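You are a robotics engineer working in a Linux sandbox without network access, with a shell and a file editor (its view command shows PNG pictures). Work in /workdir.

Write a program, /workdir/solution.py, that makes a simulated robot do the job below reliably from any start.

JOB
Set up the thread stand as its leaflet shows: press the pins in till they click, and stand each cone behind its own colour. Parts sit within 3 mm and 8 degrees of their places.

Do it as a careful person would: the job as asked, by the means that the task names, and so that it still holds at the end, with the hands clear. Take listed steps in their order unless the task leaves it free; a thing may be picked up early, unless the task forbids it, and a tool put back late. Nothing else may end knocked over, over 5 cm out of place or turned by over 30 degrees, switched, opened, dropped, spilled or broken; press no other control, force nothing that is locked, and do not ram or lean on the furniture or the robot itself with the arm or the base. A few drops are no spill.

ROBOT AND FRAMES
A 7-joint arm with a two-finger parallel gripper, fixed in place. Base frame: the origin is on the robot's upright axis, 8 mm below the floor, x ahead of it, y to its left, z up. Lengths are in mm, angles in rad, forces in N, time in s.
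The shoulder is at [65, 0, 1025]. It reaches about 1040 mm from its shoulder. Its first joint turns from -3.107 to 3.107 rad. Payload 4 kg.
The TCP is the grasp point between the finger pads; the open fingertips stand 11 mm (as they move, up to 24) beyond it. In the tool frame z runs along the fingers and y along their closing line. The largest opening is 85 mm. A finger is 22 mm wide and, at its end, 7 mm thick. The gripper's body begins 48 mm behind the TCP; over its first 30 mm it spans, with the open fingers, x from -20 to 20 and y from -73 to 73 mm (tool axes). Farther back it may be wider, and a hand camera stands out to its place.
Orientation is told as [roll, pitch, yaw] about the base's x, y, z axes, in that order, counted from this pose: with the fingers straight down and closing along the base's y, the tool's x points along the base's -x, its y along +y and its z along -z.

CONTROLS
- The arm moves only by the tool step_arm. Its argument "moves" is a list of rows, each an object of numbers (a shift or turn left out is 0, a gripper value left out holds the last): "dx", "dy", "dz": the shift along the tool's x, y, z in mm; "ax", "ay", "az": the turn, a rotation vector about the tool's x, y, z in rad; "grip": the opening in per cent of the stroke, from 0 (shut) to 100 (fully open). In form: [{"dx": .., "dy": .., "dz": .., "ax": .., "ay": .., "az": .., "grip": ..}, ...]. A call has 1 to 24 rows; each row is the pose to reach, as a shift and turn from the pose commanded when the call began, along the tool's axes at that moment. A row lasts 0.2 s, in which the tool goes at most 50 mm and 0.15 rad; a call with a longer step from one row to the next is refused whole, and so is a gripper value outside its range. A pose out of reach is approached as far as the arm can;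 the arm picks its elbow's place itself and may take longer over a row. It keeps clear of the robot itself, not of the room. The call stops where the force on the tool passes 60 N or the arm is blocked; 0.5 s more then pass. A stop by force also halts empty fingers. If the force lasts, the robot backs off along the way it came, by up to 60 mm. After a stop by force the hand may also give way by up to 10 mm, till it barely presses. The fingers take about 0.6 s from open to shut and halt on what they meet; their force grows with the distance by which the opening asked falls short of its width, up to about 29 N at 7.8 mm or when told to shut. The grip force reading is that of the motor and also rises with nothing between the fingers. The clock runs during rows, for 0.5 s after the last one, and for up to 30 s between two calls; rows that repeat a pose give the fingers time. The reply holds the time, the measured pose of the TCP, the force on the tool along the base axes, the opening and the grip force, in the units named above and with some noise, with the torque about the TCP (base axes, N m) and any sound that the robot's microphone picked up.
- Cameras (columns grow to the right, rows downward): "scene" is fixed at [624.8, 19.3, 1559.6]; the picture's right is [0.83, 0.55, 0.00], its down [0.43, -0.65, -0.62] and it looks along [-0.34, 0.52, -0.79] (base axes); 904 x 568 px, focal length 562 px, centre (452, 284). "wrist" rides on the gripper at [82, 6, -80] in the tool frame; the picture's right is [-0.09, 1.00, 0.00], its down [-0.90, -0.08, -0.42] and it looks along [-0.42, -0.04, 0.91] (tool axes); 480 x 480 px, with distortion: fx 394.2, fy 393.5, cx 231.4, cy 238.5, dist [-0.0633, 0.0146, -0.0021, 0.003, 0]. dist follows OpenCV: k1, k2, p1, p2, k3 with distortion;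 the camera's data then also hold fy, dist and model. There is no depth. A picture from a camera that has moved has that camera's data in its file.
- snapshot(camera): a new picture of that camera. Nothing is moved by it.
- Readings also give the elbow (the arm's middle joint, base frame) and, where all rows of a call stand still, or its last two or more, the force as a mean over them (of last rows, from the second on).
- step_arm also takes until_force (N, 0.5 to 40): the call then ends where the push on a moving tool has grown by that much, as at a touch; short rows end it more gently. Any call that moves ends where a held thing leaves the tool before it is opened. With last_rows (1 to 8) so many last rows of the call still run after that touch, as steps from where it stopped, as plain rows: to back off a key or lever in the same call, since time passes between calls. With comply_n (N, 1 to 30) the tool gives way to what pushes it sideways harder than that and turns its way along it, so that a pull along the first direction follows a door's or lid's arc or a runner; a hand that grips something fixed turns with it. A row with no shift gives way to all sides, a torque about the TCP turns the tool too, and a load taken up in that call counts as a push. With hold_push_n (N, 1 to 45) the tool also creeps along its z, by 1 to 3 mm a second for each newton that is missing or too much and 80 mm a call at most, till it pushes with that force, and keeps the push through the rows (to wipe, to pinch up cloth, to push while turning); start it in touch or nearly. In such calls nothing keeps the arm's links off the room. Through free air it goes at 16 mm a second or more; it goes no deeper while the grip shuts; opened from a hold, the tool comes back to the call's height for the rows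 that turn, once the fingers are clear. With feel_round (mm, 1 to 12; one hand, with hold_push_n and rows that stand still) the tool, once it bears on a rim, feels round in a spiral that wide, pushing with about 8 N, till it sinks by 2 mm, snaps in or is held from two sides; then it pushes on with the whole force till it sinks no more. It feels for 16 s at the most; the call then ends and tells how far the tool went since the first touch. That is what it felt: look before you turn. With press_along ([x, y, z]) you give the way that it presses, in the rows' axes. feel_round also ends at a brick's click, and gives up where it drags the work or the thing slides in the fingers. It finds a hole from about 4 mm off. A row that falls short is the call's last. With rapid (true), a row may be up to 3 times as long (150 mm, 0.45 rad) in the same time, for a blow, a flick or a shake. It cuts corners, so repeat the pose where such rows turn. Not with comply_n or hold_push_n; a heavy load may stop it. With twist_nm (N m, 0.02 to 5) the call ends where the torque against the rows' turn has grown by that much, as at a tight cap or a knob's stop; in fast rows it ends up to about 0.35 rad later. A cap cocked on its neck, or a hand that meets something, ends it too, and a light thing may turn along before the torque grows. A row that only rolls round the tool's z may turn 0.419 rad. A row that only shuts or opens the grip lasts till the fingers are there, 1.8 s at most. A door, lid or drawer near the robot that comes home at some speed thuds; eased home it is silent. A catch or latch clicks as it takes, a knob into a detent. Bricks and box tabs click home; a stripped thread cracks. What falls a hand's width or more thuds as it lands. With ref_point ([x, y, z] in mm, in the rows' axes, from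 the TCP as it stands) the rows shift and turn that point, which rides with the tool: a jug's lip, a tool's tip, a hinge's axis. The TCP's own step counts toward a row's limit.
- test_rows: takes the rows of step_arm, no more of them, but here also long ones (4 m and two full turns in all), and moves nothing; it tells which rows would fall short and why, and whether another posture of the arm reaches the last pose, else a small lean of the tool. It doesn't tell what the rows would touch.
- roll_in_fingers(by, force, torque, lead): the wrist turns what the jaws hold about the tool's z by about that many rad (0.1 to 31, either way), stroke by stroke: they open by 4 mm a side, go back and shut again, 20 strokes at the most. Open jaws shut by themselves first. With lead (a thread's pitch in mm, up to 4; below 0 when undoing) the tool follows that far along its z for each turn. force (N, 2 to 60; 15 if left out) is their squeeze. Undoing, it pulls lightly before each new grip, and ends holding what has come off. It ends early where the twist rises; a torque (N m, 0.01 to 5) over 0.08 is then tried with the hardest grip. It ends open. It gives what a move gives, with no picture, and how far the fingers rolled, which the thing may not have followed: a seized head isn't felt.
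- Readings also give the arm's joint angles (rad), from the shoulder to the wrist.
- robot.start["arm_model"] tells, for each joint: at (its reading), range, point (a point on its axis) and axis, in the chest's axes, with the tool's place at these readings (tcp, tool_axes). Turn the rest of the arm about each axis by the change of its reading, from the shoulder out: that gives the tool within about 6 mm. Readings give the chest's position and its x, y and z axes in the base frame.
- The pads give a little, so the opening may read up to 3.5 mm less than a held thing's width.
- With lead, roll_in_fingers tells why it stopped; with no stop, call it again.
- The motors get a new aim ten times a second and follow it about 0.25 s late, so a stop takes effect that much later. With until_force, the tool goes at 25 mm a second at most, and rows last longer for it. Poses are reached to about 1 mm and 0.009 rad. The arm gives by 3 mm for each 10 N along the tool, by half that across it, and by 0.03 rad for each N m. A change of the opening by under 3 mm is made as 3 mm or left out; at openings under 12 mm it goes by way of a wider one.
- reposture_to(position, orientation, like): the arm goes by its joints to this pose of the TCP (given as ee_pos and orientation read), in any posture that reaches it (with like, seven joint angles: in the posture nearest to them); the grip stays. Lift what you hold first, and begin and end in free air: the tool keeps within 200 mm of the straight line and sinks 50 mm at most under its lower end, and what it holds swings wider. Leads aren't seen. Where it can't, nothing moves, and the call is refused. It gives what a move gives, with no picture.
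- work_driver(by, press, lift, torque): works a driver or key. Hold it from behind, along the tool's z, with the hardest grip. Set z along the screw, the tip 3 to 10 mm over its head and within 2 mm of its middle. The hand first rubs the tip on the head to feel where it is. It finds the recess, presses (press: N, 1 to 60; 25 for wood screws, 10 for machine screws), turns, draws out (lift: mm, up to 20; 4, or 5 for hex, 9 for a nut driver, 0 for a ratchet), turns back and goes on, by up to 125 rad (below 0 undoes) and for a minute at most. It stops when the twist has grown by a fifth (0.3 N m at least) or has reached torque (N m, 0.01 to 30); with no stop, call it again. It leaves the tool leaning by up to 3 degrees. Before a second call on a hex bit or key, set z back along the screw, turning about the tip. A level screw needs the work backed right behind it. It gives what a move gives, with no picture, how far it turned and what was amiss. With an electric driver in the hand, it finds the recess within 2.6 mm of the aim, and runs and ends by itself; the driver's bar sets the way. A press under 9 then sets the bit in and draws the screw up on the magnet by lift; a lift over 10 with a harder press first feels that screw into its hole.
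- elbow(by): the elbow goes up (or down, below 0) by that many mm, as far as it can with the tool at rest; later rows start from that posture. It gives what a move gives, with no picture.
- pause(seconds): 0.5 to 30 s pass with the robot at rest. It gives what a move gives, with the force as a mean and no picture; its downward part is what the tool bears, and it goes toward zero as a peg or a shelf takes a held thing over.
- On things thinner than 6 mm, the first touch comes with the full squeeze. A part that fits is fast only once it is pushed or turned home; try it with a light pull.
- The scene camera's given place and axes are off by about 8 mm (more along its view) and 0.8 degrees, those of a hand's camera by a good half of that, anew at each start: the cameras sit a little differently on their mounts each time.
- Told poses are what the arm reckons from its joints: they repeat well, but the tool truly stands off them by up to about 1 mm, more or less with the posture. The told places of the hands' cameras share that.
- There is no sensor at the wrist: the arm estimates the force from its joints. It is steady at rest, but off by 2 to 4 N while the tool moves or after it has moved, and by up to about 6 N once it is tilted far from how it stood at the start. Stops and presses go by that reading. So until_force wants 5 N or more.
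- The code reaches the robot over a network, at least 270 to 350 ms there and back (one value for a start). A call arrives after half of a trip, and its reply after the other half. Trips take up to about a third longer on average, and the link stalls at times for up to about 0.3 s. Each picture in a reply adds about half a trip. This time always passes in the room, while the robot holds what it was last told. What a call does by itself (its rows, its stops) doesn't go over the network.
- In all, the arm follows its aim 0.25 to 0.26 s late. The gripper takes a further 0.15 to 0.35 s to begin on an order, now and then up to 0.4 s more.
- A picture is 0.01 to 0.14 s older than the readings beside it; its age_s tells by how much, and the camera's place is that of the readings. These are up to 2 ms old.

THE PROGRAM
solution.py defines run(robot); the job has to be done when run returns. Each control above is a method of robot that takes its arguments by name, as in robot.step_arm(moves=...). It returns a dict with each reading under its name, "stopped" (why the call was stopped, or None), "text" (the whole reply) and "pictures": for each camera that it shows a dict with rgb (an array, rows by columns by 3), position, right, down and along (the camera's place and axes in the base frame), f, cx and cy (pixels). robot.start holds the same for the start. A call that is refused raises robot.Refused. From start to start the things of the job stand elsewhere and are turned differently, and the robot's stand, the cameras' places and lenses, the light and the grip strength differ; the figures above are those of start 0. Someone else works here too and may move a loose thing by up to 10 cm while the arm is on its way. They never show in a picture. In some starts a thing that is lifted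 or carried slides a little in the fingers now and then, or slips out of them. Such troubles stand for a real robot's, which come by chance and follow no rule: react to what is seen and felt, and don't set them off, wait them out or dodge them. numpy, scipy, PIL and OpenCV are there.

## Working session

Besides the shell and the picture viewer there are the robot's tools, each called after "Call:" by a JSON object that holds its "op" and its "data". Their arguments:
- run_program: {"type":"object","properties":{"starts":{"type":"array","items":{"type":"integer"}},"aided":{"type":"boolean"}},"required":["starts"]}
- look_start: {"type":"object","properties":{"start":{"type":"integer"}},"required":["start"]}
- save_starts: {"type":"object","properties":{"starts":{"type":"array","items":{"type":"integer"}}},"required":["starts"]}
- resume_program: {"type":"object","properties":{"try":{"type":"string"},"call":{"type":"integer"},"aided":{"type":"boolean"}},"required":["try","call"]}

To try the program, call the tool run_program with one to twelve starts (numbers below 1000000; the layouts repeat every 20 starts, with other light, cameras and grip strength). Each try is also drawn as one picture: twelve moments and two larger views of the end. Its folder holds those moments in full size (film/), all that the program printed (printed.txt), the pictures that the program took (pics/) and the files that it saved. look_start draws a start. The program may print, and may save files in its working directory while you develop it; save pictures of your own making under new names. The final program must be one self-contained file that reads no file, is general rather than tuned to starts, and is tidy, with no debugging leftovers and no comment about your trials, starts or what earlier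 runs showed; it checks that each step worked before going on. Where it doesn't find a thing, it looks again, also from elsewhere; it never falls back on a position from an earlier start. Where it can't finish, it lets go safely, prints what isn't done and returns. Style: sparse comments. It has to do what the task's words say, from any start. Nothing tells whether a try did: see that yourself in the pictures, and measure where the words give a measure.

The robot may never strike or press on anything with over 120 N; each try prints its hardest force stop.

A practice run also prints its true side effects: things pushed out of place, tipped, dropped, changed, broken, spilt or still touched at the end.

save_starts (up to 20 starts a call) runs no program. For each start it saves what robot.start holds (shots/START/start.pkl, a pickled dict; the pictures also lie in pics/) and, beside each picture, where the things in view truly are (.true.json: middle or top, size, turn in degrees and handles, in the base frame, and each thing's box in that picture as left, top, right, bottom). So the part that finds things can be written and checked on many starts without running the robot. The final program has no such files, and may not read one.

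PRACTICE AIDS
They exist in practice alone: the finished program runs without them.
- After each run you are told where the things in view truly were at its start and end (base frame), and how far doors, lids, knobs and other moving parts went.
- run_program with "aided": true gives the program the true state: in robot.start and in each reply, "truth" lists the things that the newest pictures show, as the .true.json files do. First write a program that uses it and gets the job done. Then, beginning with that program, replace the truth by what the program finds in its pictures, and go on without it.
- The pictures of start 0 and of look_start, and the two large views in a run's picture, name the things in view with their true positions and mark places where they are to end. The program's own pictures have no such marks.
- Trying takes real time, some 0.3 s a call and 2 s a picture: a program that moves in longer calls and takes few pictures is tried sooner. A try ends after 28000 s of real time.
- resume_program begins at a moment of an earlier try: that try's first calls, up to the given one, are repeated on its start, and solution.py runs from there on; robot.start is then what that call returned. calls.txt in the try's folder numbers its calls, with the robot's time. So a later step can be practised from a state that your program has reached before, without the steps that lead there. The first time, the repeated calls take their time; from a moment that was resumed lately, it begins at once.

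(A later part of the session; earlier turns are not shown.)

```bash
cd /workdir && ls && cat mk.sh && wc -l src/*
```

```text
dev
mk.sh
pics
runs
shots
solution.py
src
start0
tmp
#!/bin/sh
# ./mk.sh [extra dev files]
cat /workdir/src/p[1-6]_*.py "$@" > /workdir/solution.py
  238 src/p1_geom.py
  180 src/p2_vision.py
   57 src/p3_bench.py
  224 src/p4_find.py
  175 src/p5_arm.py
  336 src/p6_job.py
 1210 total
```

```bash
cd /workdir && cat src/p1_geom.py src/p2_vision.py
```

```text
"""Sets up the thread stand in the leaflet's order: pins, holders, cones, mast, guide bar."""
import copy
import functools
import itertools
from collections import namedtuple

import cv2
import numpy as np
from scipy import ndimage
from scipy.optimize import least_squares, linear_sum_assignment
from scipy.spatial import KDTree
from scipy.spatial.transform import Rotation

X, Y, Z = np.eye(3)
DOWN = np.diag([-1.0, 1.0, -1.0])

# The kit's proportions, in mm at a pin pitch of 66. Its scale and place are measured.
# Board frame: origin on the felt under the plate, x along the holes, y from dots to socket.
BOARD = (430, 140, 8)
PLATE = (135, 55.5, 18)
HOLES = np.array([[x, -13, 18] for x in (-99, -33, 33, 99)], float)
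DOTS = HOLES + [0, -35, 0.4]
SOCKET = np.array([0, 39, 46.0])
RACK = np.array([[190 + 48 * k, 89.2, 0] for k in range(4)])
HOLE_DEPTH = 12

# count; ways it fits turned about its axis; height and width where it is held; how far it slides
# into its seat; its tilt when it lies flat; the least score at which a find is believed
Spec = namedtuple("Spec", "count ways hold width travel repose likeness")
KIT = {
    "pin": Spec(4, 24, 56, 10, HOLE_DEPTH, np.pi / 2, 0.36),
    "holder": Spec(4, 24, 16, 29, 68, 1.69, 0.38),
    "cone": Spec(4, 24, 72, 43, 68, 1.66, 0.4),
    "mast": Spec(1, 4, 140, 12, 28, np.pi / 2, 0.38),
    "bar": Spec(1, 2, 13.5, 18, 16, 0, 0.42),
}

TABLE = 750
AMPLE, TIGHT = 30.0, 2.5


def unit(v):
    return v / np.maximum(np.linalg.norm(v, axis=-1, keepdims=True), 1e-9)


def norm(v):
    return np.linalg.norm(v, axis=-1)


def turn(rotvec):
    return Rotation.from_rotvec(rotvec).as_matrix()


def rotvec(R):
    return Rotation.from_matrix(R).as_rotvec()


def swing(a, b):
    """Rotation vector of the shortest turn from direction a to direction b."""
    w = np.cross(a, b)
    return unit(w) * np.arctan2(norm(w), a @ b)


def heading(v):
    return np.arctan2(v[1], v[0])


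def circle(x, y, z, r):
    a = np.linspace(0, 2 * np.pi, int(np.clip(2.2 * r, 20, 36)), endpoint=False)
    return np.c_[x + r * np.cos(a), y + r * np.sin(a), z + 0 * a, -np.sin(a), np.cos(a), 0 * a]


def line(a, b):
    a, b = np.array(a, float), np.array(b, float)
    n = int(np.clip(1.5 * norm(b - a) ** 0.5, 4, 20))
    return np.c_[a + (b - a) * np.arange(1, n + 1)[:, None] / (n + 1), np.tile(unit(b - a), (n, 1))]


def square(x, y, z, half):
    c = [(x + i * half, y + j * half, z) for i, j in ((1, 1), (-1, 1), (-1, -1), (1, -1))]
    return np.vstack([line(c[k - 1], c[k]) for k in range(4)])


def box_planes(lo, hi):
    return np.c_[np.r_[np.eye(3), -np.eye(3)], np.r_[hi, -lo]]


def hidden(points, eye, solids):
    """Which points lie behind one of the convex solids (rows n, d with n.x <= d)."""
    out = np.zeros(len(points), bool)
    for planes in solids:
        a = points @ planes[:, :3].T - planes[:, 3] + 0.05
        b = planes[:, :3] @ eye - planes[:, 3] + 0.05
        t = a / np.where(a == b, 1e-9, a - b)
        enter = np.where(a > b, t, 0).max(1)
        leave = np.where(a < b, t, 1).min(1)
        out |= np.maximum(enter, 0) < np.minimum(leave, 1)
    return out


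class Shape:
    """Frusta (z0, r0, z1, r1) about z, boxes (x0, x1, y0, y1, z0, z1) and marks drawn on them."""

    def __init__(self, rounds=(), boxes=(), marks=(), extras=()):
        self.rounds = rounds
        self.solids = []
        edges, skin = list(marks), []
        a = np.linspace(0, 2 * np.pi, 24, endpoint=False)
        for z0, r0, z1, r1 in rounds:
            k = (r1 - r0) / (z1 - z0)
            sides = np.c_[np.cos(a), np.sin(a), -0.99 * k + 0 * a, 0.99 * (r0 - k * z0) + 0 * a]
            self.solids.append(np.r_[sides, [[0, 0, 1, z1], [0, 0, -1, -z0]]])
            edges += [circle(0, 0, z0, r0), circle(0, 0, z1, r1)]
            for z in np.linspace(z0, z1, int((z1 - z0) / 12) + 2):
                skin.append(circle(0, 0, z, r0 + k * (z - z0))[::3, :3])
        for box in boxes:
            lo, hi = np.array(box, float).reshape(3, 2).T
            self.solids.append(box_planes(lo, hi))
            for p, q in itertools.combinations(np.array(list(itertools.product(*zip(lo, hi)))), 2):
                if (p != q).sum() == 1:
                    edges.append(line(p, q))
                    skin.append(np.linspace(p, q, int(norm(q - p) / 10) + 2))
        self.edges = np.vstack(edges)
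        self.height = np.vstack(skin)[:, 2].max()
        self.skin = np.unique(np.vstack([*skin, *extras]).round(2), axis=0)

    def outline(self, eye):
        """Points and tangents of the edges that show from the eye."""
        edges = [self.edges]
        for z0, r0, z1, r1 in self.rounds:
            cosine = (r0 + (r1 - r0) * (eye[2] - z0) / (z1 - z0)) / max(norm(eye[:2]), 1e-6)
            if abs(cosine) < 1 and z1 - z0 > 5:
                for a in heading(eye) + np.arccos(cosine) * np.array([1, -1]):
                    c, s = np.cos(a), np.sin(a)
                    edges.append(line((r0 * c, r0 * s, z0), (r1 * c, r1 * s, z1)))
        edges = np.vstack(edges)
        return edges[~hidden(edges[:, :3], eye, self.solids)]


SHAPES = {
    "plate": Shape(boxes=[(-135, 135, -55.5, 55.5, 17.9, 18), (-11.4, 11.4, 27.6, 50.4, 18, 46)],
                   marks=[circle(*p, 5.4) for p in np.r_[HOLES, DOTS]] + [square(*SOCKET, 6.4)]),
    "rack": Shape(boxes=[(168, 356, 74.2, 104.2, 0, 16), (380.7, 409.7, 74.7, 103.7, 0, 30)],
                  marks=[square(395.2, 89.2, 30, 6.5)]),
    "pin": Shape(rounds=[(0, 5, 80, 5)]),
    "holder": Shape(rounds=[(0, 15, 30, 11.4)], marks=[circle(0, 0, z, 5.4) for z in (0, 30)]),
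    "cone": Shape(rounds=[(0, 27.5, 2, 27.5), (2, 26.7, 98.5, 18.5), (98.5, 10.6, 110, 10.2)],
                  marks=[circle(0, 0, 110, 6.9)]),
    "mast": Shape(boxes=[(-5.85, 5.85, -5.85, 5.85, 0, 170), (-3.55, 3.55, -3.55, 3.55, 170, 186)]),
    "bar": Shape(boxes=[(-108, -9, -7, 7, 0, 14), (9, 108, -7, 7, 0, 14), (-9, 9, -9, 9, 0, 15)],
                 marks=[square(0, 0, z, 4.1) for z in (0, 15)],
                 extras=[(x + dx, 0, 26) for x in HOLES[:, 0] for dx in (-5, 5)]),
}


class Part:
    """A shape at a pose; its origin is the middle of its foot."""

    def __init__(self, kind, scale, p, R=np.eye(3)):
        self.kind, self.shape, self.scale = kind, SHAPES[kind], scale
        self.p, self.R = np.array(p, float), R
        self.score = 0.0
        self.colour = None
        self.seated = False

    def at(self, local):
        return self.p + self.scale * np.asarray(local) @ self.R.T

    def local(self, points):
        return (points - self.p) @ self.R / self.scale

    def posed(self, p, R):
        part = copy.copy(self)
        part.p, part.R = np.array(p, float), R
        return part

    def adopt(self, other):
        self.p, self.R, self.score = other.p, other.R, other.score

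    def carried(self, p, R):
        """The part, so far given in the frame (p, R), in that frame's parent."""
        return self.posed(p + R @ self.p, R @ self.R)

    def seen_from(self, p, R):
        return self.posed(R.T @ (self.p - p), R.T @ self.R)

    def nudged(self, step, pivot):
        Q = turn(step[3:])
        return self.posed(pivot + step[:3] + Q @ (self.p - pivot), Q @ self.R)

    @property
    def middle(self):
        return self.at(Z * self.shape.height / 2)

    @property
    def top(self):
        return self.at(Z * self.shape.height)

    @property
    def skin(self):
        return self.at(self.shape.skin)

    @property
    def tilt(self):
        return np.arccos(np.clip(self.R[2, 2], -1, 1))


def fingertip(opening):
    """How far the fingertips stand beyond the TCP."""
    return np.sqrt(57.5 ** 2 - (opening / 2 - 5.7) ** 2) - 33


def hand_boxes(opening, whole=True):
    """The hand as boxes (centre, axes, half size) in the tool frame; the pads come first."""
    def plain(*box):
        lo, hi = np.array(box, float).reshape(3, 2).T
        return (lo + hi) / 2, np.eye(3), abs(hi - lo) / 2

    def link(a, b, half_x):
        d = unit(b - a)
        return (a + b) / 2, np.array([X, d, np.cross(X, d)]).T, np.array([half_x, norm(b - a) / 2 + 5, 6.5])

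    w, tip = opening / 2, fingertip(opening)
    root, knuckle = np.array([0, 13.2, -77.5]), np.array([0, w + 7.5, tip - 44.5])
    shut = np.arctan2(37, 44) - np.arctan2(*(knuckle - root)[1:])
    drive = np.array([0, 30.6, -83.5])
    chain = np.array([root, knuckle, knuckle + [0, 18, -6.5], drive + turn(X * shut) @ [0, 31.5, -3.8], drive])
    boxes = [plain(-11, 11, s * w, s * (w + 7), tip - 38, tip) for s in (1, -1)]
    for s in (1, -1):
        boxes.append(plain(-8, 8, s * (w + 7), s * (w + 13.5), tip - 45, tip - 6))
        joints = chain * [1, s, 1]
        boxes += [link(joints[k], joints[k + 1], 14 if k else 19.5) for k in range(4)]
    boxes.append(plain(-20, 20, -36, 36, -105, -50))
    if whole:
        boxes += [plain(-39, 39, -25, 25, -340, -100), plain(-25, 25, -43, 43, -340, -76),
                  plain(-58, -30, -21, 21, -124, -84), plain(58, 104, -24, 24, -120, -76),
                  plain(35, 70, -12, 12, -132, -102), plain(35, 88, -48, 48, -172, -141)]
    return boxes


def grain_of(image):
    """Edges as vectors of up to unit length, at twice the angle of their normals."""
    gx, gy = (cv2.Sobel(image, -1, *d, scale=1 / 8) for d in ((1, 0), (0, 1)))
    xx, yy, xy = (gx * gx).mean(2), (gy * gy).mean(2), (gx * gy).mean(2)
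    total = xx + yy + (1.2 + 0.035 * image.mean(2)) ** 2
    return np.stack([(xx - yy) / total, 2 * xy / total], -1)


class View:
    """A picture with its camera; `fix` corrects the camera's told place and axes."""

    def __init__(self, picture, fix=np.zeros(6), mount=None, opening=None):
        self.rgb = picture["rgb"].astype(np.float32)
        self.focal = np.array([picture["f"], picture.get("fy", picture["f"])])
        self.centre = np.array([picture["cx"], picture["cy"]])
        self.dist = np.array(picture.get("dist", np.zeros(5)), float)
        u, _, vt = np.linalg.svd(np.array([picture["right"], picture["down"], picture["along"]]).T)
        self.told = np.array(picture["position"], float), u @ vt
        self.correct(fix)
        self.fingers = []
        if mount is not None:
            R = self.told[1] @ mount[1].T
            self.tool = self.told[0] - R @ mount[0], R
            for centre, axes, half in hand_boxes(opening, whole=False):
                planes = box_planes(-half - 0.3, half + 0.3)
                normals = planes[:, :3] @ (R @ axes).T
                self.fingers.append(np.c_[normals, planes[:, 3] + normals @ (self.tool[0] + R @ centre)])
        self.smooth = cv2.GaussianBlur(self.rgb, (0, 0), 0.8)
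        self.grain = grain_of(self.smooth)

    def correct(self, fix):
        p, R = self.told
        self.eye, self.R = p + R @ fix[3:], R @ turn(fix[:3])

    def project(self, points):
        q = (points - self.eye) @ self.R
        depth = np.maximum(q[..., 2], 1.0)
        x, y = q[..., 0] / depth, q[..., 1] / depth
        k1, k2, p1, p2, k3 = self.dist
        r = np.minimum(x * x + y * y, 1.6)
        g = 1 + r * (k1 + r * (k2 + r * k3))
        return self.centre + self.focal * np.stack([x * (g + 2 * p1 * y + 2 * p2 * x) + p2 * r,
                                                    y * (g + 2 * p2 * x + 2 * p1 * y) + p1 * r], -1)

    def onto(self, pixels, z):
        """Where the pixels' rays meet the level z."""
        flat = (np.array(pixels, float).reshape(-1, 1, 2) - self.centre) / self.focal
        flat = cv2.undistortPoints(flat, np.eye(3), self.dist)[:, 0]
        rays = np.c_[flat, np.ones(len(flat))] @ self.R.T
        return self.eye + rays * ((z - self.eye[2]) / rays[:, 2:])

    def framed(self, pixels, margin=3):
        h, w = self.rgb.shape[:2]
        x, y = pixels[..., 0], pixels[..., 1]
        return (x > margin) & (y > margin) & (x < w - 1 - margin) & (y < h - 1 - margin)

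    def shows(self, points, blockers=()):
        ok = self.framed(self.project(points)) & ~hidden(points, self.eye, self.fingers)
        for part in blockers:
            ok &= ~hidden(part.local(points), part.local(self.eye), part.shape.solids)
        return ok

    def sample(self, pixels, image=None):
        image = self.rgb if image is None else image
        where = [pixels[..., 1], pixels[..., 0]]
        return np.stack([ndimage.map_coordinates(image[..., k], where, order=1, mode="nearest")
                         for k in range(image.shape[2])], -1)

    def colours(self, points):
        return self.sample(self.project(points), self.smooth)

    def outline(self, part, blockers=()):
        """The part's visible edge points, their pixels and the edges' normals in the picture."""
        eye = part.local(self.eye)
        edges = part.shape.outline(eye)
        end_on = abs((unit(edges[:, :3] - eye) * edges[:, 3:]).sum(1)) > 0.99
        edges = edges[~end_on & self.shows(part.at(edges[:, :3]), blockers)]
        points = part.at(edges[:, :3])
        pixels = self.project(points)
        along = unit(self.project(points + 0.1 * edges[:, 3:] @ part.R.T) - pixels)
        return points, pixels, np.c_[-along[:, 1], along[:, 0]]

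    def support(self, points, normals):
        """How well the picture's edges agree with these, from -1 to 1 for each."""
        pixels = self.project(points)
        inside = self.framed(pixels)
        ij = np.where(inside[..., None], pixels + 0.5, 0).astype(int)
        grain = self.grain[ij[..., 1], ij[..., 0]]
        nx, ny = normals[..., 0], normals[..., 1]
        return inside * (grain[..., 0] * (nx * nx - ny * ny) + grain[..., 1] * 2 * nx * ny)

    def edge_offsets(self, pixels, normals, window):
        """For each pixel: the distance along its normal to the likeliest edge, and a weight."""
        t = np.arange(-window - 2, window + 2.01, 0.5)
        along = np.c_[normals[:, 1], -normals[:, 0]]
        spots = pixels[:, None] + normals[:, None] * t[:, None]
        profile = sum(self.sample(spots + k * along[:, None]) for k in (-1.2, 0, 1.2)) / 3
        slope = ndimage.gaussian_filter1d(profile, 1.3, axis=1, order=1, mode="nearest")
        slope = 2 * np.sqrt((slope ** 2).mean(2))
        strength = slope / (1.2 + 0.035 * profile.mean(2))
        trust = strength ** 2 / (1 + strength ** 2)
        peak = (slope > np.roll(slope, 1, 1)) & (slope >= np.roll(slope, -1, 1)) & (abs(t) <= window)
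        merit = peak * trust * strength ** 0.25 * np.exp(-(t / window) ** 2)
        k, i = np.clip(merit.argmax(1), 1, len(t) - 2), np.arange(len(pixels))
        a, b, c = slope[i, k - 1], slope[i, k], slope[i, k + 1]
        shift = np.clip(0.25 * (c - a) / np.maximum(2 * b - a - c, 1e-6), -0.25, 0.25)
        return t[k] + shift, peak[i, k] * trust[i, k]


def near_sight(part, view, others):
    """The other parts that could hide some of this one."""
    def cone_of(thing):
        ray = thing.middle - view.eye
        return unit(ray), norm(thing.skin[::5] - thing.middle).max() / norm(ray)

    ray, spread = cone_of(part)
    return [o for o in others for r, s in [cone_of(o)] if norm(r - ray) < 1.2 * (s + spread)]


def rate(part, views, steps, pivot, others=(), doubt=10):
    """Edge support of the part after each of the steps (shift, turn about the pivot)."""
    total, count = np.zeros(len(steps)), 0
    turns = turn(steps[:, 3:]) if steps[:, 3:].any() else None
    for view in views:
        points, _, normals = view.outline(part, near_sight(part, view, others))
        if len(points) < 8:
            continue
        skip = max(1, len(points) // 55)
        points, normals = points[::skip], normals[::skip]
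        moved = points if turns is None else pivot + (points - pivot) @ turns.transpose(0, 2, 1)
        total += view.support(moved + steps[:, None, :3], normals).sum(1)
        count += len(points)
    return total / (count + doubt)


def search(part, views, spread, pivot=None, frame=np.eye(3), others=(), count=700, pull=0.02):
    """The best supported pose within +-spread (shifts and turns in the frame's axes)."""
    pivot = part.middle if pivot is None else pivot
    rng = np.random.default_rng(0)
    best = np.zeros((1, 6))
    for width, n in ((1, count), (0.3, count // 2), (0.1, count // 3)):
        tries = best[rng.integers(len(best), size=n)] + width * rng.uniform(-1, 1, (n, 6))
        tries = np.r_[best, tries] * (np.array(spread) > 0)
        steps = ((tries * spread).reshape(-1, 3) @ frame.T).reshape(-1, 6)
        order = np.argsort(pull * (tries ** 2).sum(1) - rate(part, views, steps, pivot, others))
        best = tries[order[:6]]
    return part.nudged(steps[order[0]], pivot)


def fit(part, views, sigma, pivot=None, frame=np.eye(3), others=(), prior=None, windows=(3.5, 2.5, 2, 1.5)):
    """Pulls the part's outline onto the pictures' edges; sigma is its freedom about the prior."""
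    prior = part if prior is None else prior
    anchor = prior.middle if pivot is None else pivot
    hinge = prior.local(anchor)
    stiff = np.kron(np.eye(2), frame.T) / np.maximum(sigma, 1e-4)[:, None]
    blockers = [near_sight(part, view, others) for view in views]
    score = 0.0
    for window in windows:
        pivot = part.at(hinge)
        rows, offsets, trust = [np.zeros((0, 6))], [[]], [[]]
        for view, hiding in zip(views, blockers):
            points, pixels, normals = view.outline(part, hiding)
            if len(points):
                d, w = view.edge_offsets(pixels, normals, window)
                g = np.stack([((view.project(points + 0.1 * e) - pixels) * normals).sum(1) for e in (X, Y, Z)], 1) * 10
                rows.append(np.c_[g, np.cross(points - pivot, g)])
                offsets.append(d)
                trust.append(w)
        J, d, w = np.vstack(rows), np.concatenate(offsets), np.concatenate(trust)
        drift = stiff @ np.r_[pivot - anchor, rotvec(part.R @ prior.R.T)]
        step = np.zeros(6)
        for soft in (window, window / 2, window / 3):
            k = w / (1 + ((d - J @ step) / soft) ** 2)
            step = np.linalg.solve((J.T * k) @ J + stiff.T @ stiff, J.T @ (k * d) - stiff.T @ drift)
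        part = part.nudged(step, pivot)
        score = (w * np.exp(-((d - J @ step) / 0.9) ** 2)).sum() / (len(d) + 10)
    part.score = score
    return part
```

```bash
cd /workdir && cat src/p3_bench.py src/p4_find.py
```

```text
@functools.lru_cache(maxsize=None)
def hand_model(opening):
    centres, axes, halves = map(np.array, zip(*hand_boxes(opening)))
    signs = np.array(list(itertools.product((-1, 1), repeat=3)))
    corners = centres[:, None] + (signs * halves[:, None]) @ axes.transpose(0, 2, 1)
    return centres, axes, halves, corners.reshape(-1, 3)


def hand_distance(points, opening):
    """Distance from the hand to the nearest of the points (tool frame), AMPLE at most."""
    centres, axes, halves, corners = hand_model(round(opening))
    points = points[((points > corners.min(0) - AMPLE) & (points < corners.max(0) + AMPLE)).all(1)]
    outside = abs((points - centres[:, None]) @ axes) - halves[:, None]
    return norm(np.maximum(outside, 0)).min(initial=AMPLE)


class Bench:
    """What is known of the things on the table."""

    def __init__(self):
        self.plate = self.rack = self.felt = None
        self.parts = []
        self.backdrop = np.zeros((0, 3))
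        self.unexplored = TABLE + 270

    def others(self, *parts):
        return [p for p in (self.plate, self.rack, *self.parts) if p is not None and p not in parts]

    def missing(self, kind):
        return KIT[kind].count - sum(part.kind == kind for part in self.parts)

    def floor(self, points, margin=0.0):
        """Height of the mat, the felt or the plate under the points."""
        z = np.full(points.shape[:-1], self.rack.p[2] - BOARD[2] * self.rack.scale)
        for frame, size, top in ((self.rack, BOARD, 0), (self.plate, PLATE, PLATE[2])):
            over = (abs(frame.local(points)[..., :2]) < np.add(size[:2], margin)).all(-1)
            z = np.where(over, frame.at(Z * top)[2], z)
        return z

    def gaps(self, poses, opening, held=None, ignore=()):
        """For each pose, the room in mm round the hand and what it holds."""
        cloud = np.vstack([self.backdrop] + [part.skin for part in self.others(*ignore)])
        corners = hand_model(round(opening))[3]
        tree = KDTree(cloud) if held else None
        gaps = []
        for p, R in poses:
            hand = p + corners @ R.T
            gap = min(hand_distance((cloud - p) @ R, opening), hand[:, 2].min() - self.unexplored)
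            if self.rack:
                gap = min(gap, 4 * (hand[:, 2] - self.floor(hand, 3)).min())
            if held:
                load = p + held.skin @ R.T
                gap = min(gap, tree.query(load)[0].min(), (load[:, 2] - self.floor(load)).min())
            gaps.append(gap)
        return np.array(gaps)


def hue(colour):
    """A colour's hue and saturation as a complex number."""
    return colour @ np.exp(2j * np.pi * np.arange(3) / 3) / (colour.sum(-1) + 0.1)


def greenness(colour):
    return (hue(colour) * np.exp(-2.65j)).real


def find_plate(view):
    """The plate, known by its row of four holes with coloured dots in front."""
    grey = view.smooth.max(2)
    paper = cv2.morphologyEx(grey, cv2.MORPH_CLOSE, cv2.getStructuringElement(cv2.MORPH_ELLIPSE, (29, 29)))
    _, _, stats, centres = cv2.connectedComponentsWithStats(((grey < 0.6 * paper) & (paper > 80)).astype(np.uint8))
    area = stats[:, 4]
    centres = centres[(area > 12) & (area < 600) & (area > 0.55 * stats[:, 2] * stats[:, 3])]
    if len(centres) < 4:
        return None
    spots = view.onto(centres, view.eye[2] - 1) - view.eye
    best, least = None, 0.02
    for a, b in itertools.permutations(spots, 2):
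        pitch = norm(b - a) / 3
        if not 0.08 < pitch < 0.6 or any(norm(spots - a - (b - a) * k / 3).min() > 0.04 * pitch for k in (1, 2)):
            continue
        plate = Part("plate", 0.96, np.zeros(3), turn(Z * heading(b - a)))
        plate.p = view.eye + (a + b) / 2 * 66 * plate.scale / pitch - plate.at(HOLES.mean(0))
        dots, white = (view.colours(plate.at(at)) for at in (DOTS, (DOTS + HOLES) / 2))
        colourful = abs(hue(dots) - hue(white)).min()
        if colourful > least and view.shows(plate.at(DOTS)).all() and (dots.min(1) < white.min(1)).all():
            between = view.colours(plate.at((DOTS[1:] + DOTS[:-1]) / 2))
            if between.min() > 0.55 * white.min():
                best, least = plate, colourful
    return best


def spot_centre(view, centre, radius):
    """The pixel at the middle of a dark disc that lies level near the given centre."""
    rays = circle(0, 0, 0, 16)[:, :3] / 16
    t = np.linspace(0.3, 1.55, 41) * radius
    for _ in range(3):
        profile = view.sample(view.project(centre + rays[:, None] * t[:, None])).sum(2)
        slope = ndimage.gaussian_filter1d(profile, 2.5, axis=1, order=1, mode="nearest")
        weight = np.maximum(slope - slope.max(1, keepdims=True) / 2, 0) + 1e-9
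        rim = weight @ t / weight.sum(1)
        ring = least_squares(lambda x: rays[:, :2] @ x[:2] + x[2] - rim, [0, 0, radius], loss="cauchy", f_scale=0.2)
        centre = centre + [*ring.x[:2], 0]
    return view.project(centre)


def calibrate(sightings):
    """The camera's correction, the plate and the misfit in pixels, from (view, rough plate) pairs."""
    marks, seen = np.r_[HOLES, DOTS], []
    for view, plate in sightings:
        clear = marks[view.framed(view.project(plate.at(marks)), 14) & view.shows(plate.at(marks))]
        seen.append((view, clear, np.reshape([spot_centre(view, p, 5.2) for p in plate.at(clear)], (-1, 2))))

    def plate_of(x):
        return Part("plate", x[10], x[6:9], turn(Z * x[9]))

    def misfit(x):
        errors = [10 * x[:3], 0.02 * x[3:6]]
        for view, clear, pixels in seen:
            view.correct(x[:6])
            errors.append((view.project(plate_of(x).at(clear)) - pixels).ravel())
        return np.concatenate(errors)

    rough = sightings[0][1]
    x = least_squares(misfit, np.r_[np.zeros(6), rough.p, heading(rough.R[:, 0]), rough.scale], x_scale="jac").x
    x = least_squares(misfit, x, x_scale="jac", loss="cauchy", f_scale=0.7).x
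    return x[:6], plate_of(x), np.median(abs(misfit(x)))


def board_grid(bench, area, cell):
    """Points on the floor over an area (x0, x1, y0, y1) of the board's frame."""
    x, y = np.meshgrid(np.arange(*area[:2], cell), np.arange(*area[2:], cell))
    grid = bench.rack.at(np.stack([x, y, 0 * x], -1))
    grid[..., 2] = bench.floor(grid)
    return grid


def felt_colour(views, bench):
    points = board_grid(bench, (-400, 400, -120, 120), 10).reshape(-1, 3)
    return np.median(np.vstack([view.colours(points[view.shows(points)]) for view in views]), 0)


def backdrop(views, bench):
    """Points on the leaflet: it leans back from where the mat's green ends behind the board."""
    grid = board_grid(bench, (-450, 451, 146, 400), 5)[:, ::3]
    green = np.any([view.framed(view.project(grid)) & (greenness(view.colours(grid) / bench.felt) > 0.04)
                    for view in views], 0)
    covered = ndimage.binary_opening(~green, np.ones((2, 7)))
    covered[-1] = True
    feet = grid[ndimage.minimum_filter1d(covered.argmax(0), 9), np.arange(grid.shape[1])]
    return (feet[:, None] + np.arange(0, 265, 15)[:, None] * (Z + 0.55 * bench.rack.R[:, 1])).reshape(-1, 3)


def peaks(score, apart, count=40):
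    tops = np.argwhere((score == ndimage.maximum_filter(score, apart)) & (score > 0))
    return [tuple(tops[k]) for k in np.argsort(-score[tuple(tops.T)])[:count]]


def vacant(grid, bench):
    """Where no known part stands."""
    taken = np.vstack([part.skin[:, :2] for part in bench.others(bench.rack)])
    return KDTree(taken).query(grid[..., :2], distance_upper_bound=9)[0] > 8


def standing_guesses(kind, views, bench, area):
    """Slides the upright part's outline over the area."""
    grid = board_grid(bench, area, 1.3 if kind == "mast" else 2.5)
    score = np.zeros(grid.shape[:2])
    part = Part(kind, bench.rack.scale, grid[0, 0], bench.rack.R)
    for i, j in itertools.product(*(range(0, n, 28) for n in score.shape)):
        tile = grid[i:i + 28, j:j + 28]
        part = part.posed(tile.mean((0, 1)), part.R)
        shifts = tile.reshape(-1, 3) - part.p
        support = rate(part, views, np.c_[shifts, 0 * shifts], part.p, doubt=100)
        score[i:i + 28, j:j + 28] = support.reshape(tile.shape[:2])
    return [part.posed(grid[ij], part.R) for ij in peaks(score * vacant(grid, bench), 11)]


def lying_guesses(kind, stance, views, bench, area):
    """Turns and slides the outline of a part that lies flat over a picture made from above."""
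    cell, board = 1.5, bench.rack
    part = Part(kind, 1.0, np.zeros(3), stance)
    part.p = -part.middle * [1, 1, 0] - Z * part.skin[:, 2].min()
    edges = part.shape.outline(part.local(Z * 2000))
    points, tangents = part.at(edges[:, :3]), edges[:, 3:] @ stance.T
    flat = abs(tangents[:, 2]) < 0.7
    grid = board_grid(bench, np.add(area, [-60, 60, -60, 60]), cell)
    grain, seen = 0, 0.5
    for view in views:
        pixels = view.project(grid + Z * board.scale * np.median(points[:, 2])).astype(np.float32)
        inside = view.framed(pixels, 6)[..., None]
        grain = grain + inside * grain_of(cv2.remap(view.smooth, pixels, None, cv2.INTER_LINEAR))
        seen = seen + inside
    grain = (grain / seen).astype(np.float32)
    half = int(norm(points).max() / cell) + 2
    best, best_yaw = np.zeros((2, *grid.shape[:2]))
    for yaw in np.arange(0, np.pi * (1 if kind in ("pin", "bar") else 2), 1.5 / half):
        x, y, _ = np.round(half + turn(Z * yaw) @ points[flat].T / cell).astype(int)
        angle = 2 * (heading(tangents[flat].T) + yaw)
        pattern = np.zeros((2, 2 * half + 1, 2 * half + 1), np.float32)
        pattern[:, y, x] = -np.cos(angle), -np.sin(angle)
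        score = sum(cv2.filter2D(grain[..., k], -1, pattern[k], borderType=cv2.BORDER_CONSTANT) for k in (0, 1))
        best_yaw[score > best] = yaw
        best = np.maximum(best, score)
    return [Part(kind, board.scale, grid[ij] + board.scale * R @ part.p, R @ stance)
            for ij in peaks(best * vacant(grid, bench), 15) for R in [board.R @ turn(Z * best_yaw[ij])]]


def colour_of(part, views, bench):
    """The part's colour as a multiple of the felt's, or None where it doesn't show."""
    points = part.middle + 0.6 * (part.skin - part.middle)
    samples = np.vstack([view.colours(points[view.shows(points, near_sight(part, view, bench.others(part)))])
                         for view in views])
    return np.median(samples, 0) / bench.felt if len(samples) > 10 else None


def suits(kind, colour):
    """Whether a part of this kind could have that colour."""
    if colour is None:
        return False
    if kind == "holder":
        return colour.mean() < 0.75 and abs(hue(colour)) < 0.07
    if kind == "cone":
        return abs(hue(colour)) > 0.05
    if kind == "bar":
        return 0.6 < colour.mean() < 1.35 and greenness(colour) > 0.015
    return 0.45 < colour.mean() < 1.3 and greenness(colour) < 0.035


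def settle(guess, views, bench):
    """The guess fitted to the pictures; where that fits badly, it is also tried askew."""
    others, kind = bench.others(), guess.kind
    flat, tips = kind == "bar" or guess.tilt > 1, []
    if kind == "bar":
        tips, spread = [guess.R[:, 0] * a for a in (-0.5, -0.25, 0, 0.25, 0.5)], [5, 5, 6, 0.12, 0.06, 0.03]
    elif flat:
        tips, spread = [unit(np.cross(Z, guess.R[:, 2])) * a for a in (-0.15, 0, 0.15)], [8, 5, 6, 0.04, 0.08, 0]
    elif kind == "holder":
        tips, spread = [guess.R @ turn(Z * k * np.pi / 4) @ X * 0.35 for k in range(8)], [6, 6, 7, 0.12, 0.12, 0]
    elif kind == "mast":
        tips, spread = [Z * a for a in (-0.52, 0, 0.52)], [3, 3, 0, 0.02, 0.02, 0.26]
    best = search(guess, views, [4, 4, 3, 0, 0, 0.03] if flat else [3, 3, 0, 0, 0, 0], others=others)
    best = fit(best, views, [4, 4, 2, 0.02, 0.02, 0.2] if flat else [3, 3, 0.5, 0.006, 0.006, 0.2], others=others)
    least = best.score + 0.04
    for tip in tips if best.score < 0.6 else ():
        other = search(guess.nudged(np.r_[0, 0, 0, tip], guess.middle), views, spread, frame=guess.R, others=others)
        other = fit(other, views, [4, 4, 4, 0.1, 0.1, 0.1], others=others)
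        if other.score > least:
            best, least = other, other.score
    return best


def overlaps(part, other):
    core = other.local(part.middle + 0.5 * (part.skin - part.middle))
    inside = np.any([(core @ planes[:, :3].T < planes[:, 3] + 2).all(1) for planes in other.shape.solids], 0)
    return inside.mean() > 0.3


def locate(kind, views, bench, area, earlier=()):
    """Adds the missing parts of this kind to the bench, standing ones first.

    What looks like a fallen part in the earlier views too is only a pattern on the table.
    """
    for lying in (False, True)[kind == "bar":]:
        if not bench.missing(kind):
            return
        if lying:
            guesses = lying_guesses(kind, turn(Y * KIT[kind].repose), views, bench, area)
        else:
            guesses = standing_guesses(kind, views, bench, area)
        guesses = [guess for guess in guesses if suits(kind, colour_of(guess, views, bench))]
        found = [settle(guess, views, bench) for guess in guesses[:bench.missing(kind) + 6]]
        for part in found if lying and kind != "bar" else ():
            part.score -= max(0, fit(part, earlier, [1, 1, 1, 0, 0, 0]).score - 0.2) if earlier else 0.2
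        for part in sorted(found, key=lambda part: -part.score):
            if bench.missing(kind) and part.score > KIT[kind].likeness:
                if not any(overlaps(part, other) for other in bench.others()):
                    part.colour = colour_of(part, views, bench)
                    bench.parts.append(part)
```

```bash
cd /workdir && cat src/p5_arm.py; cat dev/log.py dev/log2.py
```

```text
class Trouble(Exception):
    """A step did not go as planned."""


def attitude(roll, pitch, yaw):
    return Rotation.from_euler("xyz", [roll, pitch, yaw]).as_matrix() @ DOWN


def raised(pose, by):
    return pose[0] + Z * by, pose[1]


class Arm:
    """Moves the tool to poses (position, axes) in the base frame, clear of the bench's things."""

    UPPER, FORE, HAND = 421, 314, 310

    def __init__(self, robot, bench):
        self.robot, self.bench = robot, bench
        self.reading = start = robot.start
        self.shoulder = np.add(start["chest position"], start["arm_model"]["point"][1])
        self.pose = p, R = self.measured
        camera = View(start["pictures"]["wrist"])
        self.mount = R.T @ (camera.eye - p), R.T @ camera.R
        self.fix = np.zeros(6)
        self.held = None
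        self.clicked = False

    @property
    def measured(self):
        return np.array(self.reading["ee_pos"], float), attitude(*self.reading["orientation"])

    @property
    def opening(self):
        return self.reading["opening"]

    def snap(self):
        picture = self.robot.snapshot(camera="wrist")["pictures"]["wrist"]
        return View(picture, self.fix, self.mount, self.opening)

    def wrist(self, pose):
        return pose[0] - self.HAND * pose[1][:, 2] - self.shoulder

    def high_elbow(self, wrist):
        out = unit(wrist)
        along = min((self.UPPER ** 2 - self.FORE ** 2 + wrist @ wrist) / (2 * norm(wrist)), self.UPPER)
        return along * out + np.sqrt(self.UPPER ** 2 - along ** 2) * unit(Z - out[2] * out)

    def strain(self, pose):
        """How near the joints are to their limits: 0 at ease, 1 where the reach ends."""
        wrist, R = self.wrist(pose), pose[1]
        fore = unit(wrist - self.high_elbow(wrist))
        hinge = unit(np.cross(fore, R[:, 2]))
        bend, twist, roll = np.arccos(np.clip(
            [fore @ R[:, 2], hinge @ unit(np.cross(Z, wrist)), -hinge @ R[:, 1]], -1, 1))
        return max(0, (norm(wrist) - 650) / 72, (340 - norm(wrist)) / 65, (0.6 - bend) / 0.35,
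                   (bend - 1.7) / 0.27, (twist - 0.9) / 0.9, (roll - 2.1) / 0.65)

    def within_reach(self, pose):
        wrist = self.wrist(pose)
        return pose[0] + unit(wrist) * (np.clip(norm(wrist), 276, 721) - norm(wrist)), pose[1]

    def lean_and_yaw(self, pose):
        """The tool's lean, and its yaw as the last joint has to count it."""
        lean = swing(-Z, pose[1][:, 2])
        bearing = heading(self.wrist(pose))
        return np.r_[lean, bearing - (bearing - heading(turn(-lean) @ -pose[1][:, 0])) % (2 * np.pi)]

    def between(self, a, b, stride=42.0):
        """Poses from a (left out) to b, with a soft start and end."""
        first, last = self.lean_and_yaw(a), self.lean_and_yaw(b)
        if norm(rotvec(a[1].T @ b[1])) < 0.2 and norm(b[0] - a[0]) < 100:
            last[3] = first[3] + (last[3] - first[3] + np.pi) % (2 * np.pi) - np.pi
        n = int(max(norm(b[0] - a[0]) / stride, norm(last - first) / 0.12)) + 1
        shares = [1.0] if n == 1 else np.r_[np.arange(n) + 0.5, n] / n
        return [(a[0] + t * (b[0] - a[0]), turn(x[:3]) @ attitude(0, 0, x[3]))
                for t in shares for x in [first + t * (last - first)]]

    def route(self, start, goal, opening, held=None, ignore=()):
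        """Poses that lead up, across and down to the goal, or None."""
        ends = self.bench.gaps([start, goal], opening, held, ignore)
        if ends[1] < TIGHT or self.strain(goal) > 1:
            return None
        limit = max(1.1, self.strain(start) + 0.1)
        for room, rise in itertools.product((AMPLE - 1, 10), (0, 30, 60, 100, 140, 190, 240)):
            z = max(start[0][2], goal[0][2]) + rise
            corners = [start, raised(start, z - start[0][2]), raised(goal, z - goal[0][2]), goal]
            path = []
            for a, b, need in zip(corners, corners[1:], (min(TIGHT, ends[0] - 1), room, TIGHT)):
                if need == room or norm(a[0] - b[0]) > 0.01:
                    fine = [self.within_reach(pose) for pose in self.between(a, b, 20)]
                    if max(map(self.strain, fine)) > limit or self.bench.gaps(fine, opening, held, ignore).min() < need:
                        break
                    path += [self.within_reach(pose) for pose in self.between(a, b)]
            else:
                return path + [goal]
        return None

    def step(self, poses, opening=None, **options):
        """One call of step_arm; tells why it stopped early, if it did."""
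        p, R = self.pose
        rows = [dict(zip(("dx", "dy", "dz", "ax", "ay", "az"), np.r_[R.T @ (q - p), rotvec(R.T @ Q)].tolist()))
                for q, Q in poses]
        if opening is not None:
            rows = [dict(row, grip=float(np.clip(opening / 0.85, 0, 100))) for row in rows]
        self.reading = reply = self.robot.step_arm(moves=rows, **options)
        self.clicked |= any(word in str(reply.get("heard")) for word in ("snap", "click"))
        stopped = reply["stopped"] or next((key for key in reply if key.startswith("out of reach")), None)
        self.pose = poses[-1]
        if stopped and "row's line" in stopped:
            way = unit(self.pose[0] - p)
            self.pose = p + way * (way @ (self.measured[0] - p)), self.pose[1]
        elif stopped or "hold_push_n" in options:
            self.pose = self.measured
        if self.held and self.opening < 4:
            raise Trouble(f"the {self.held.kind} slipped out of the fingers")
        return stopped

    def follow(self, poses, opening=None):
        for k in range(0, len(poses), 22):
            stopped = self.step(poses[k:k + 22], opening)
            if stopped:
                raise Trouble(f"the arm did not get there ({stopped})")

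    def go(self, goal, opening=None):
        self.follow(self.between(self.pose, goal) + [goal], opening)

    def touch(self, goal, force):
        """Goes toward the goal, slowly at the end; tells how far short of it the hand was stopped."""
        p, R = goal
        back, length = unit(self.pose[0] - p), norm(self.pose[0] - p)
        left = np.r_[np.arange(0, min(10, length), 1.7), np.arange(10, length, max(5, length / 17))]
        stopped = self.step([(p + back * d, R) for d in left[::-1]], until_force=force)
        return norm(self.pose[0] - p) if stopped else 0.0

    def grip(self, opening):
        self.step([self.pose] * 3, opening)

    def unwind(self):
        """Turns the last joint away from the end of its range."""
        (p, R), roll = self.pose, self.reading["joint angles"][6]
        if abs(roll) > 2.5:
            self.follow([(p, R @ turn(Z * np.sign(roll) * 0.12 * k)) for k in range(1, 7)])

    def travel(self, goal, opening=None):
        sag = self.shoulder[2] + self.high_elbow(self.wrist(self.pose))[2] - self.reading["elbow"][2]
        if sag > 25:
            self.reading = self.robot.elbow(by=float(sag - 4))
        path = self.route(self.pose, goal, opening or self.opening, self.held)
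        if path is None:
            raise Trouble("no free way for the hand")
        self.follow(path, opening)
        p, R = self.measured
        if norm(p - goal[0]) > 1.5 or norm(rotvec(R.T @ goal[1])) > 0.012:
            self.pose = p, R
            self.go(goal)

    def look(self, target, distance, yaw=None, pitch=0.3, roll=0.0):
        """A picture of the target, taken as nearly in the wished attitude as the arm can."""
        sight = self.mount[0] + distance * self.mount[1] @ unit(np.array([0, -0.1, 1]))
        wish = self.lean_and_yaw(self.pose)[3] if yaw is None else yaw
        choices = []
        for change in itertools.product(np.arange(-3, 4) * 0.2, np.arange(-3, 4) * 0.2, np.arange(-6, 7) * 0.5):
            R = attitude(*np.add(change, [roll, pitch, wish]))
            pose = self.within_reach((target - R @ sight, R))
            shift, strain = norm(pose[0] + R @ sight - target) / distance, self.strain(pose)
            if strain < 1 and shift < 0.25:
                choices.append((norm(np.multiply(change, [1, 1, 0.5])) + 2 * shift + 0.2 * strain, pose))
        for _, pose in sorted(choices, key=lambda choice: choice[0]):
            if self.route(self.pose, pose, self.opening, self.held):
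                self.travel(pose)
                return self.snap()
        raise Trouble("no place to look from")


import pickle, sys, time, traceback
np.set_printoptions(precision=2, suppress=True, linewidth=170)
_snap = Arm.snap
def snap(self):
    r = self.robot.snapshot(camera="wrist")
    self.count = getattr(self, "count", -1) + 1
    f = sys._getframe(1)
    while f.f_code.co_name in ("look", "<listcomp>"): f = f.f_back
    self.truth = r.get("truth")
    b = self.bench
    st = lambda p: None if p is None else (p.kind, p.scale, p.p, p.R)
    name = f"v{self.count:03d}_{f.f_code.co_name}"
    pickle.dump((r, self.reading, dict(fix=self.fix, mount=self.mount, pose=self.pose, parts=[st(p) for p in b.others()], held=st(self.held))), open(name + ".pkl", "wb"))
    v = View(r["pictures"]["wrist"], self.fix, self.mount, self.opening)
    v.name = name
    LOG(name)
    return v
Arm.snap = snap
_log = open("log.txt", "w")
def LOG(*a):
    print(*a, file=_log, flush=True)
_step = Arm.step
def step(self, poses, opening=None, **o):
    try:
        return _step(self, poses, opening, **o)
    finally:
        r = self.reading
        f = sys._getframe(1); names = []
        while f and len(names) < 3: names.append(f.f_code.co_name); f = f.f_back
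        LOG("  ", "<".join(names), len(poses), o or "", f"t{r['time_s']} p{r['ee_pos']} o{r['orientation']} e{self.measured[0] - self.pose[0]} F{r['contact_force']} w{r['opening']}", "j", np.array(r["joint angles"]), (r["stopped"] or "")[:90],
            {k[:25]: v for k, v in r.items() if k.startswith(("heard", "out of", "the tool went"))} or "")
Arm.step = step
_fit = fit
def fit(part, views, sigma, *a, **k):
    r = _fit(part, views, sigma, *a, **k)
    n = sys._getframe(1).f_code.co_name
    if n not in ("settle", "locate"):
        ref = k.get("prior") or part
        LOG("     fit", n, r.kind, "score %.2f" % r.score, "mid", r.middle, "dfoot", r.p - ref.p, "dtop", r.top - ref.top, "tilt %.1f" % np.degrees(r.tilt))
    return r
def truth_near(arm, part):
    T = [t for t in arm.truth or [] if part.kind in t["name"].split()[-1]]
    if T:
        t = min(T, key=lambda t: norm(part.middle - t["centre"]))
        return t["name"], t["centre"], "tilt", t["tilt"], "yaw", t["yaw"], "truth-mine", t["centre"] - part.middle
_confirm = Job.confirm
def confirm(self, seat, *a):
    try:
        return _confirm(self, seat, *a)
    finally:
        LOG("  TRUTH seat", truth_near(self.arm, seat))
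Job.confirm = confirm
_hold = Job.check_hold
def check_hold(self, view):
    h = self.arm.held
    r = _hold(self, view)
    LOG("  HOLD", h.p, "->", self.arm.held.p, "axis", h.R[:, 2], "->", self.arm.held.R[:, 2], truth_near(self.arm, self.arm.held.carried(*view.tool)))
    return r
Job.check_hold = check_hold
_install = Job.install
def install(self, kind, *a, **k):
    LOG("INSTALL", kind, "cpu %.0f" % time.process_time())
    return _install(self, kind, *a, **k)
Job.install = install
_print = print
def print(*a):
    _print(*a); LOG("PRINT", *a)
_locate = locate
def locate(kind, views, bench, *a):
    n = len(bench.parts)
    _locate(kind, views, bench, *a)
    for p in bench.parts[n:]: LOG("  FOUND", p.kind, p.middle, "%.2f" % p.score, "tilt %.0f" % np.degrees(p.tilt))
```

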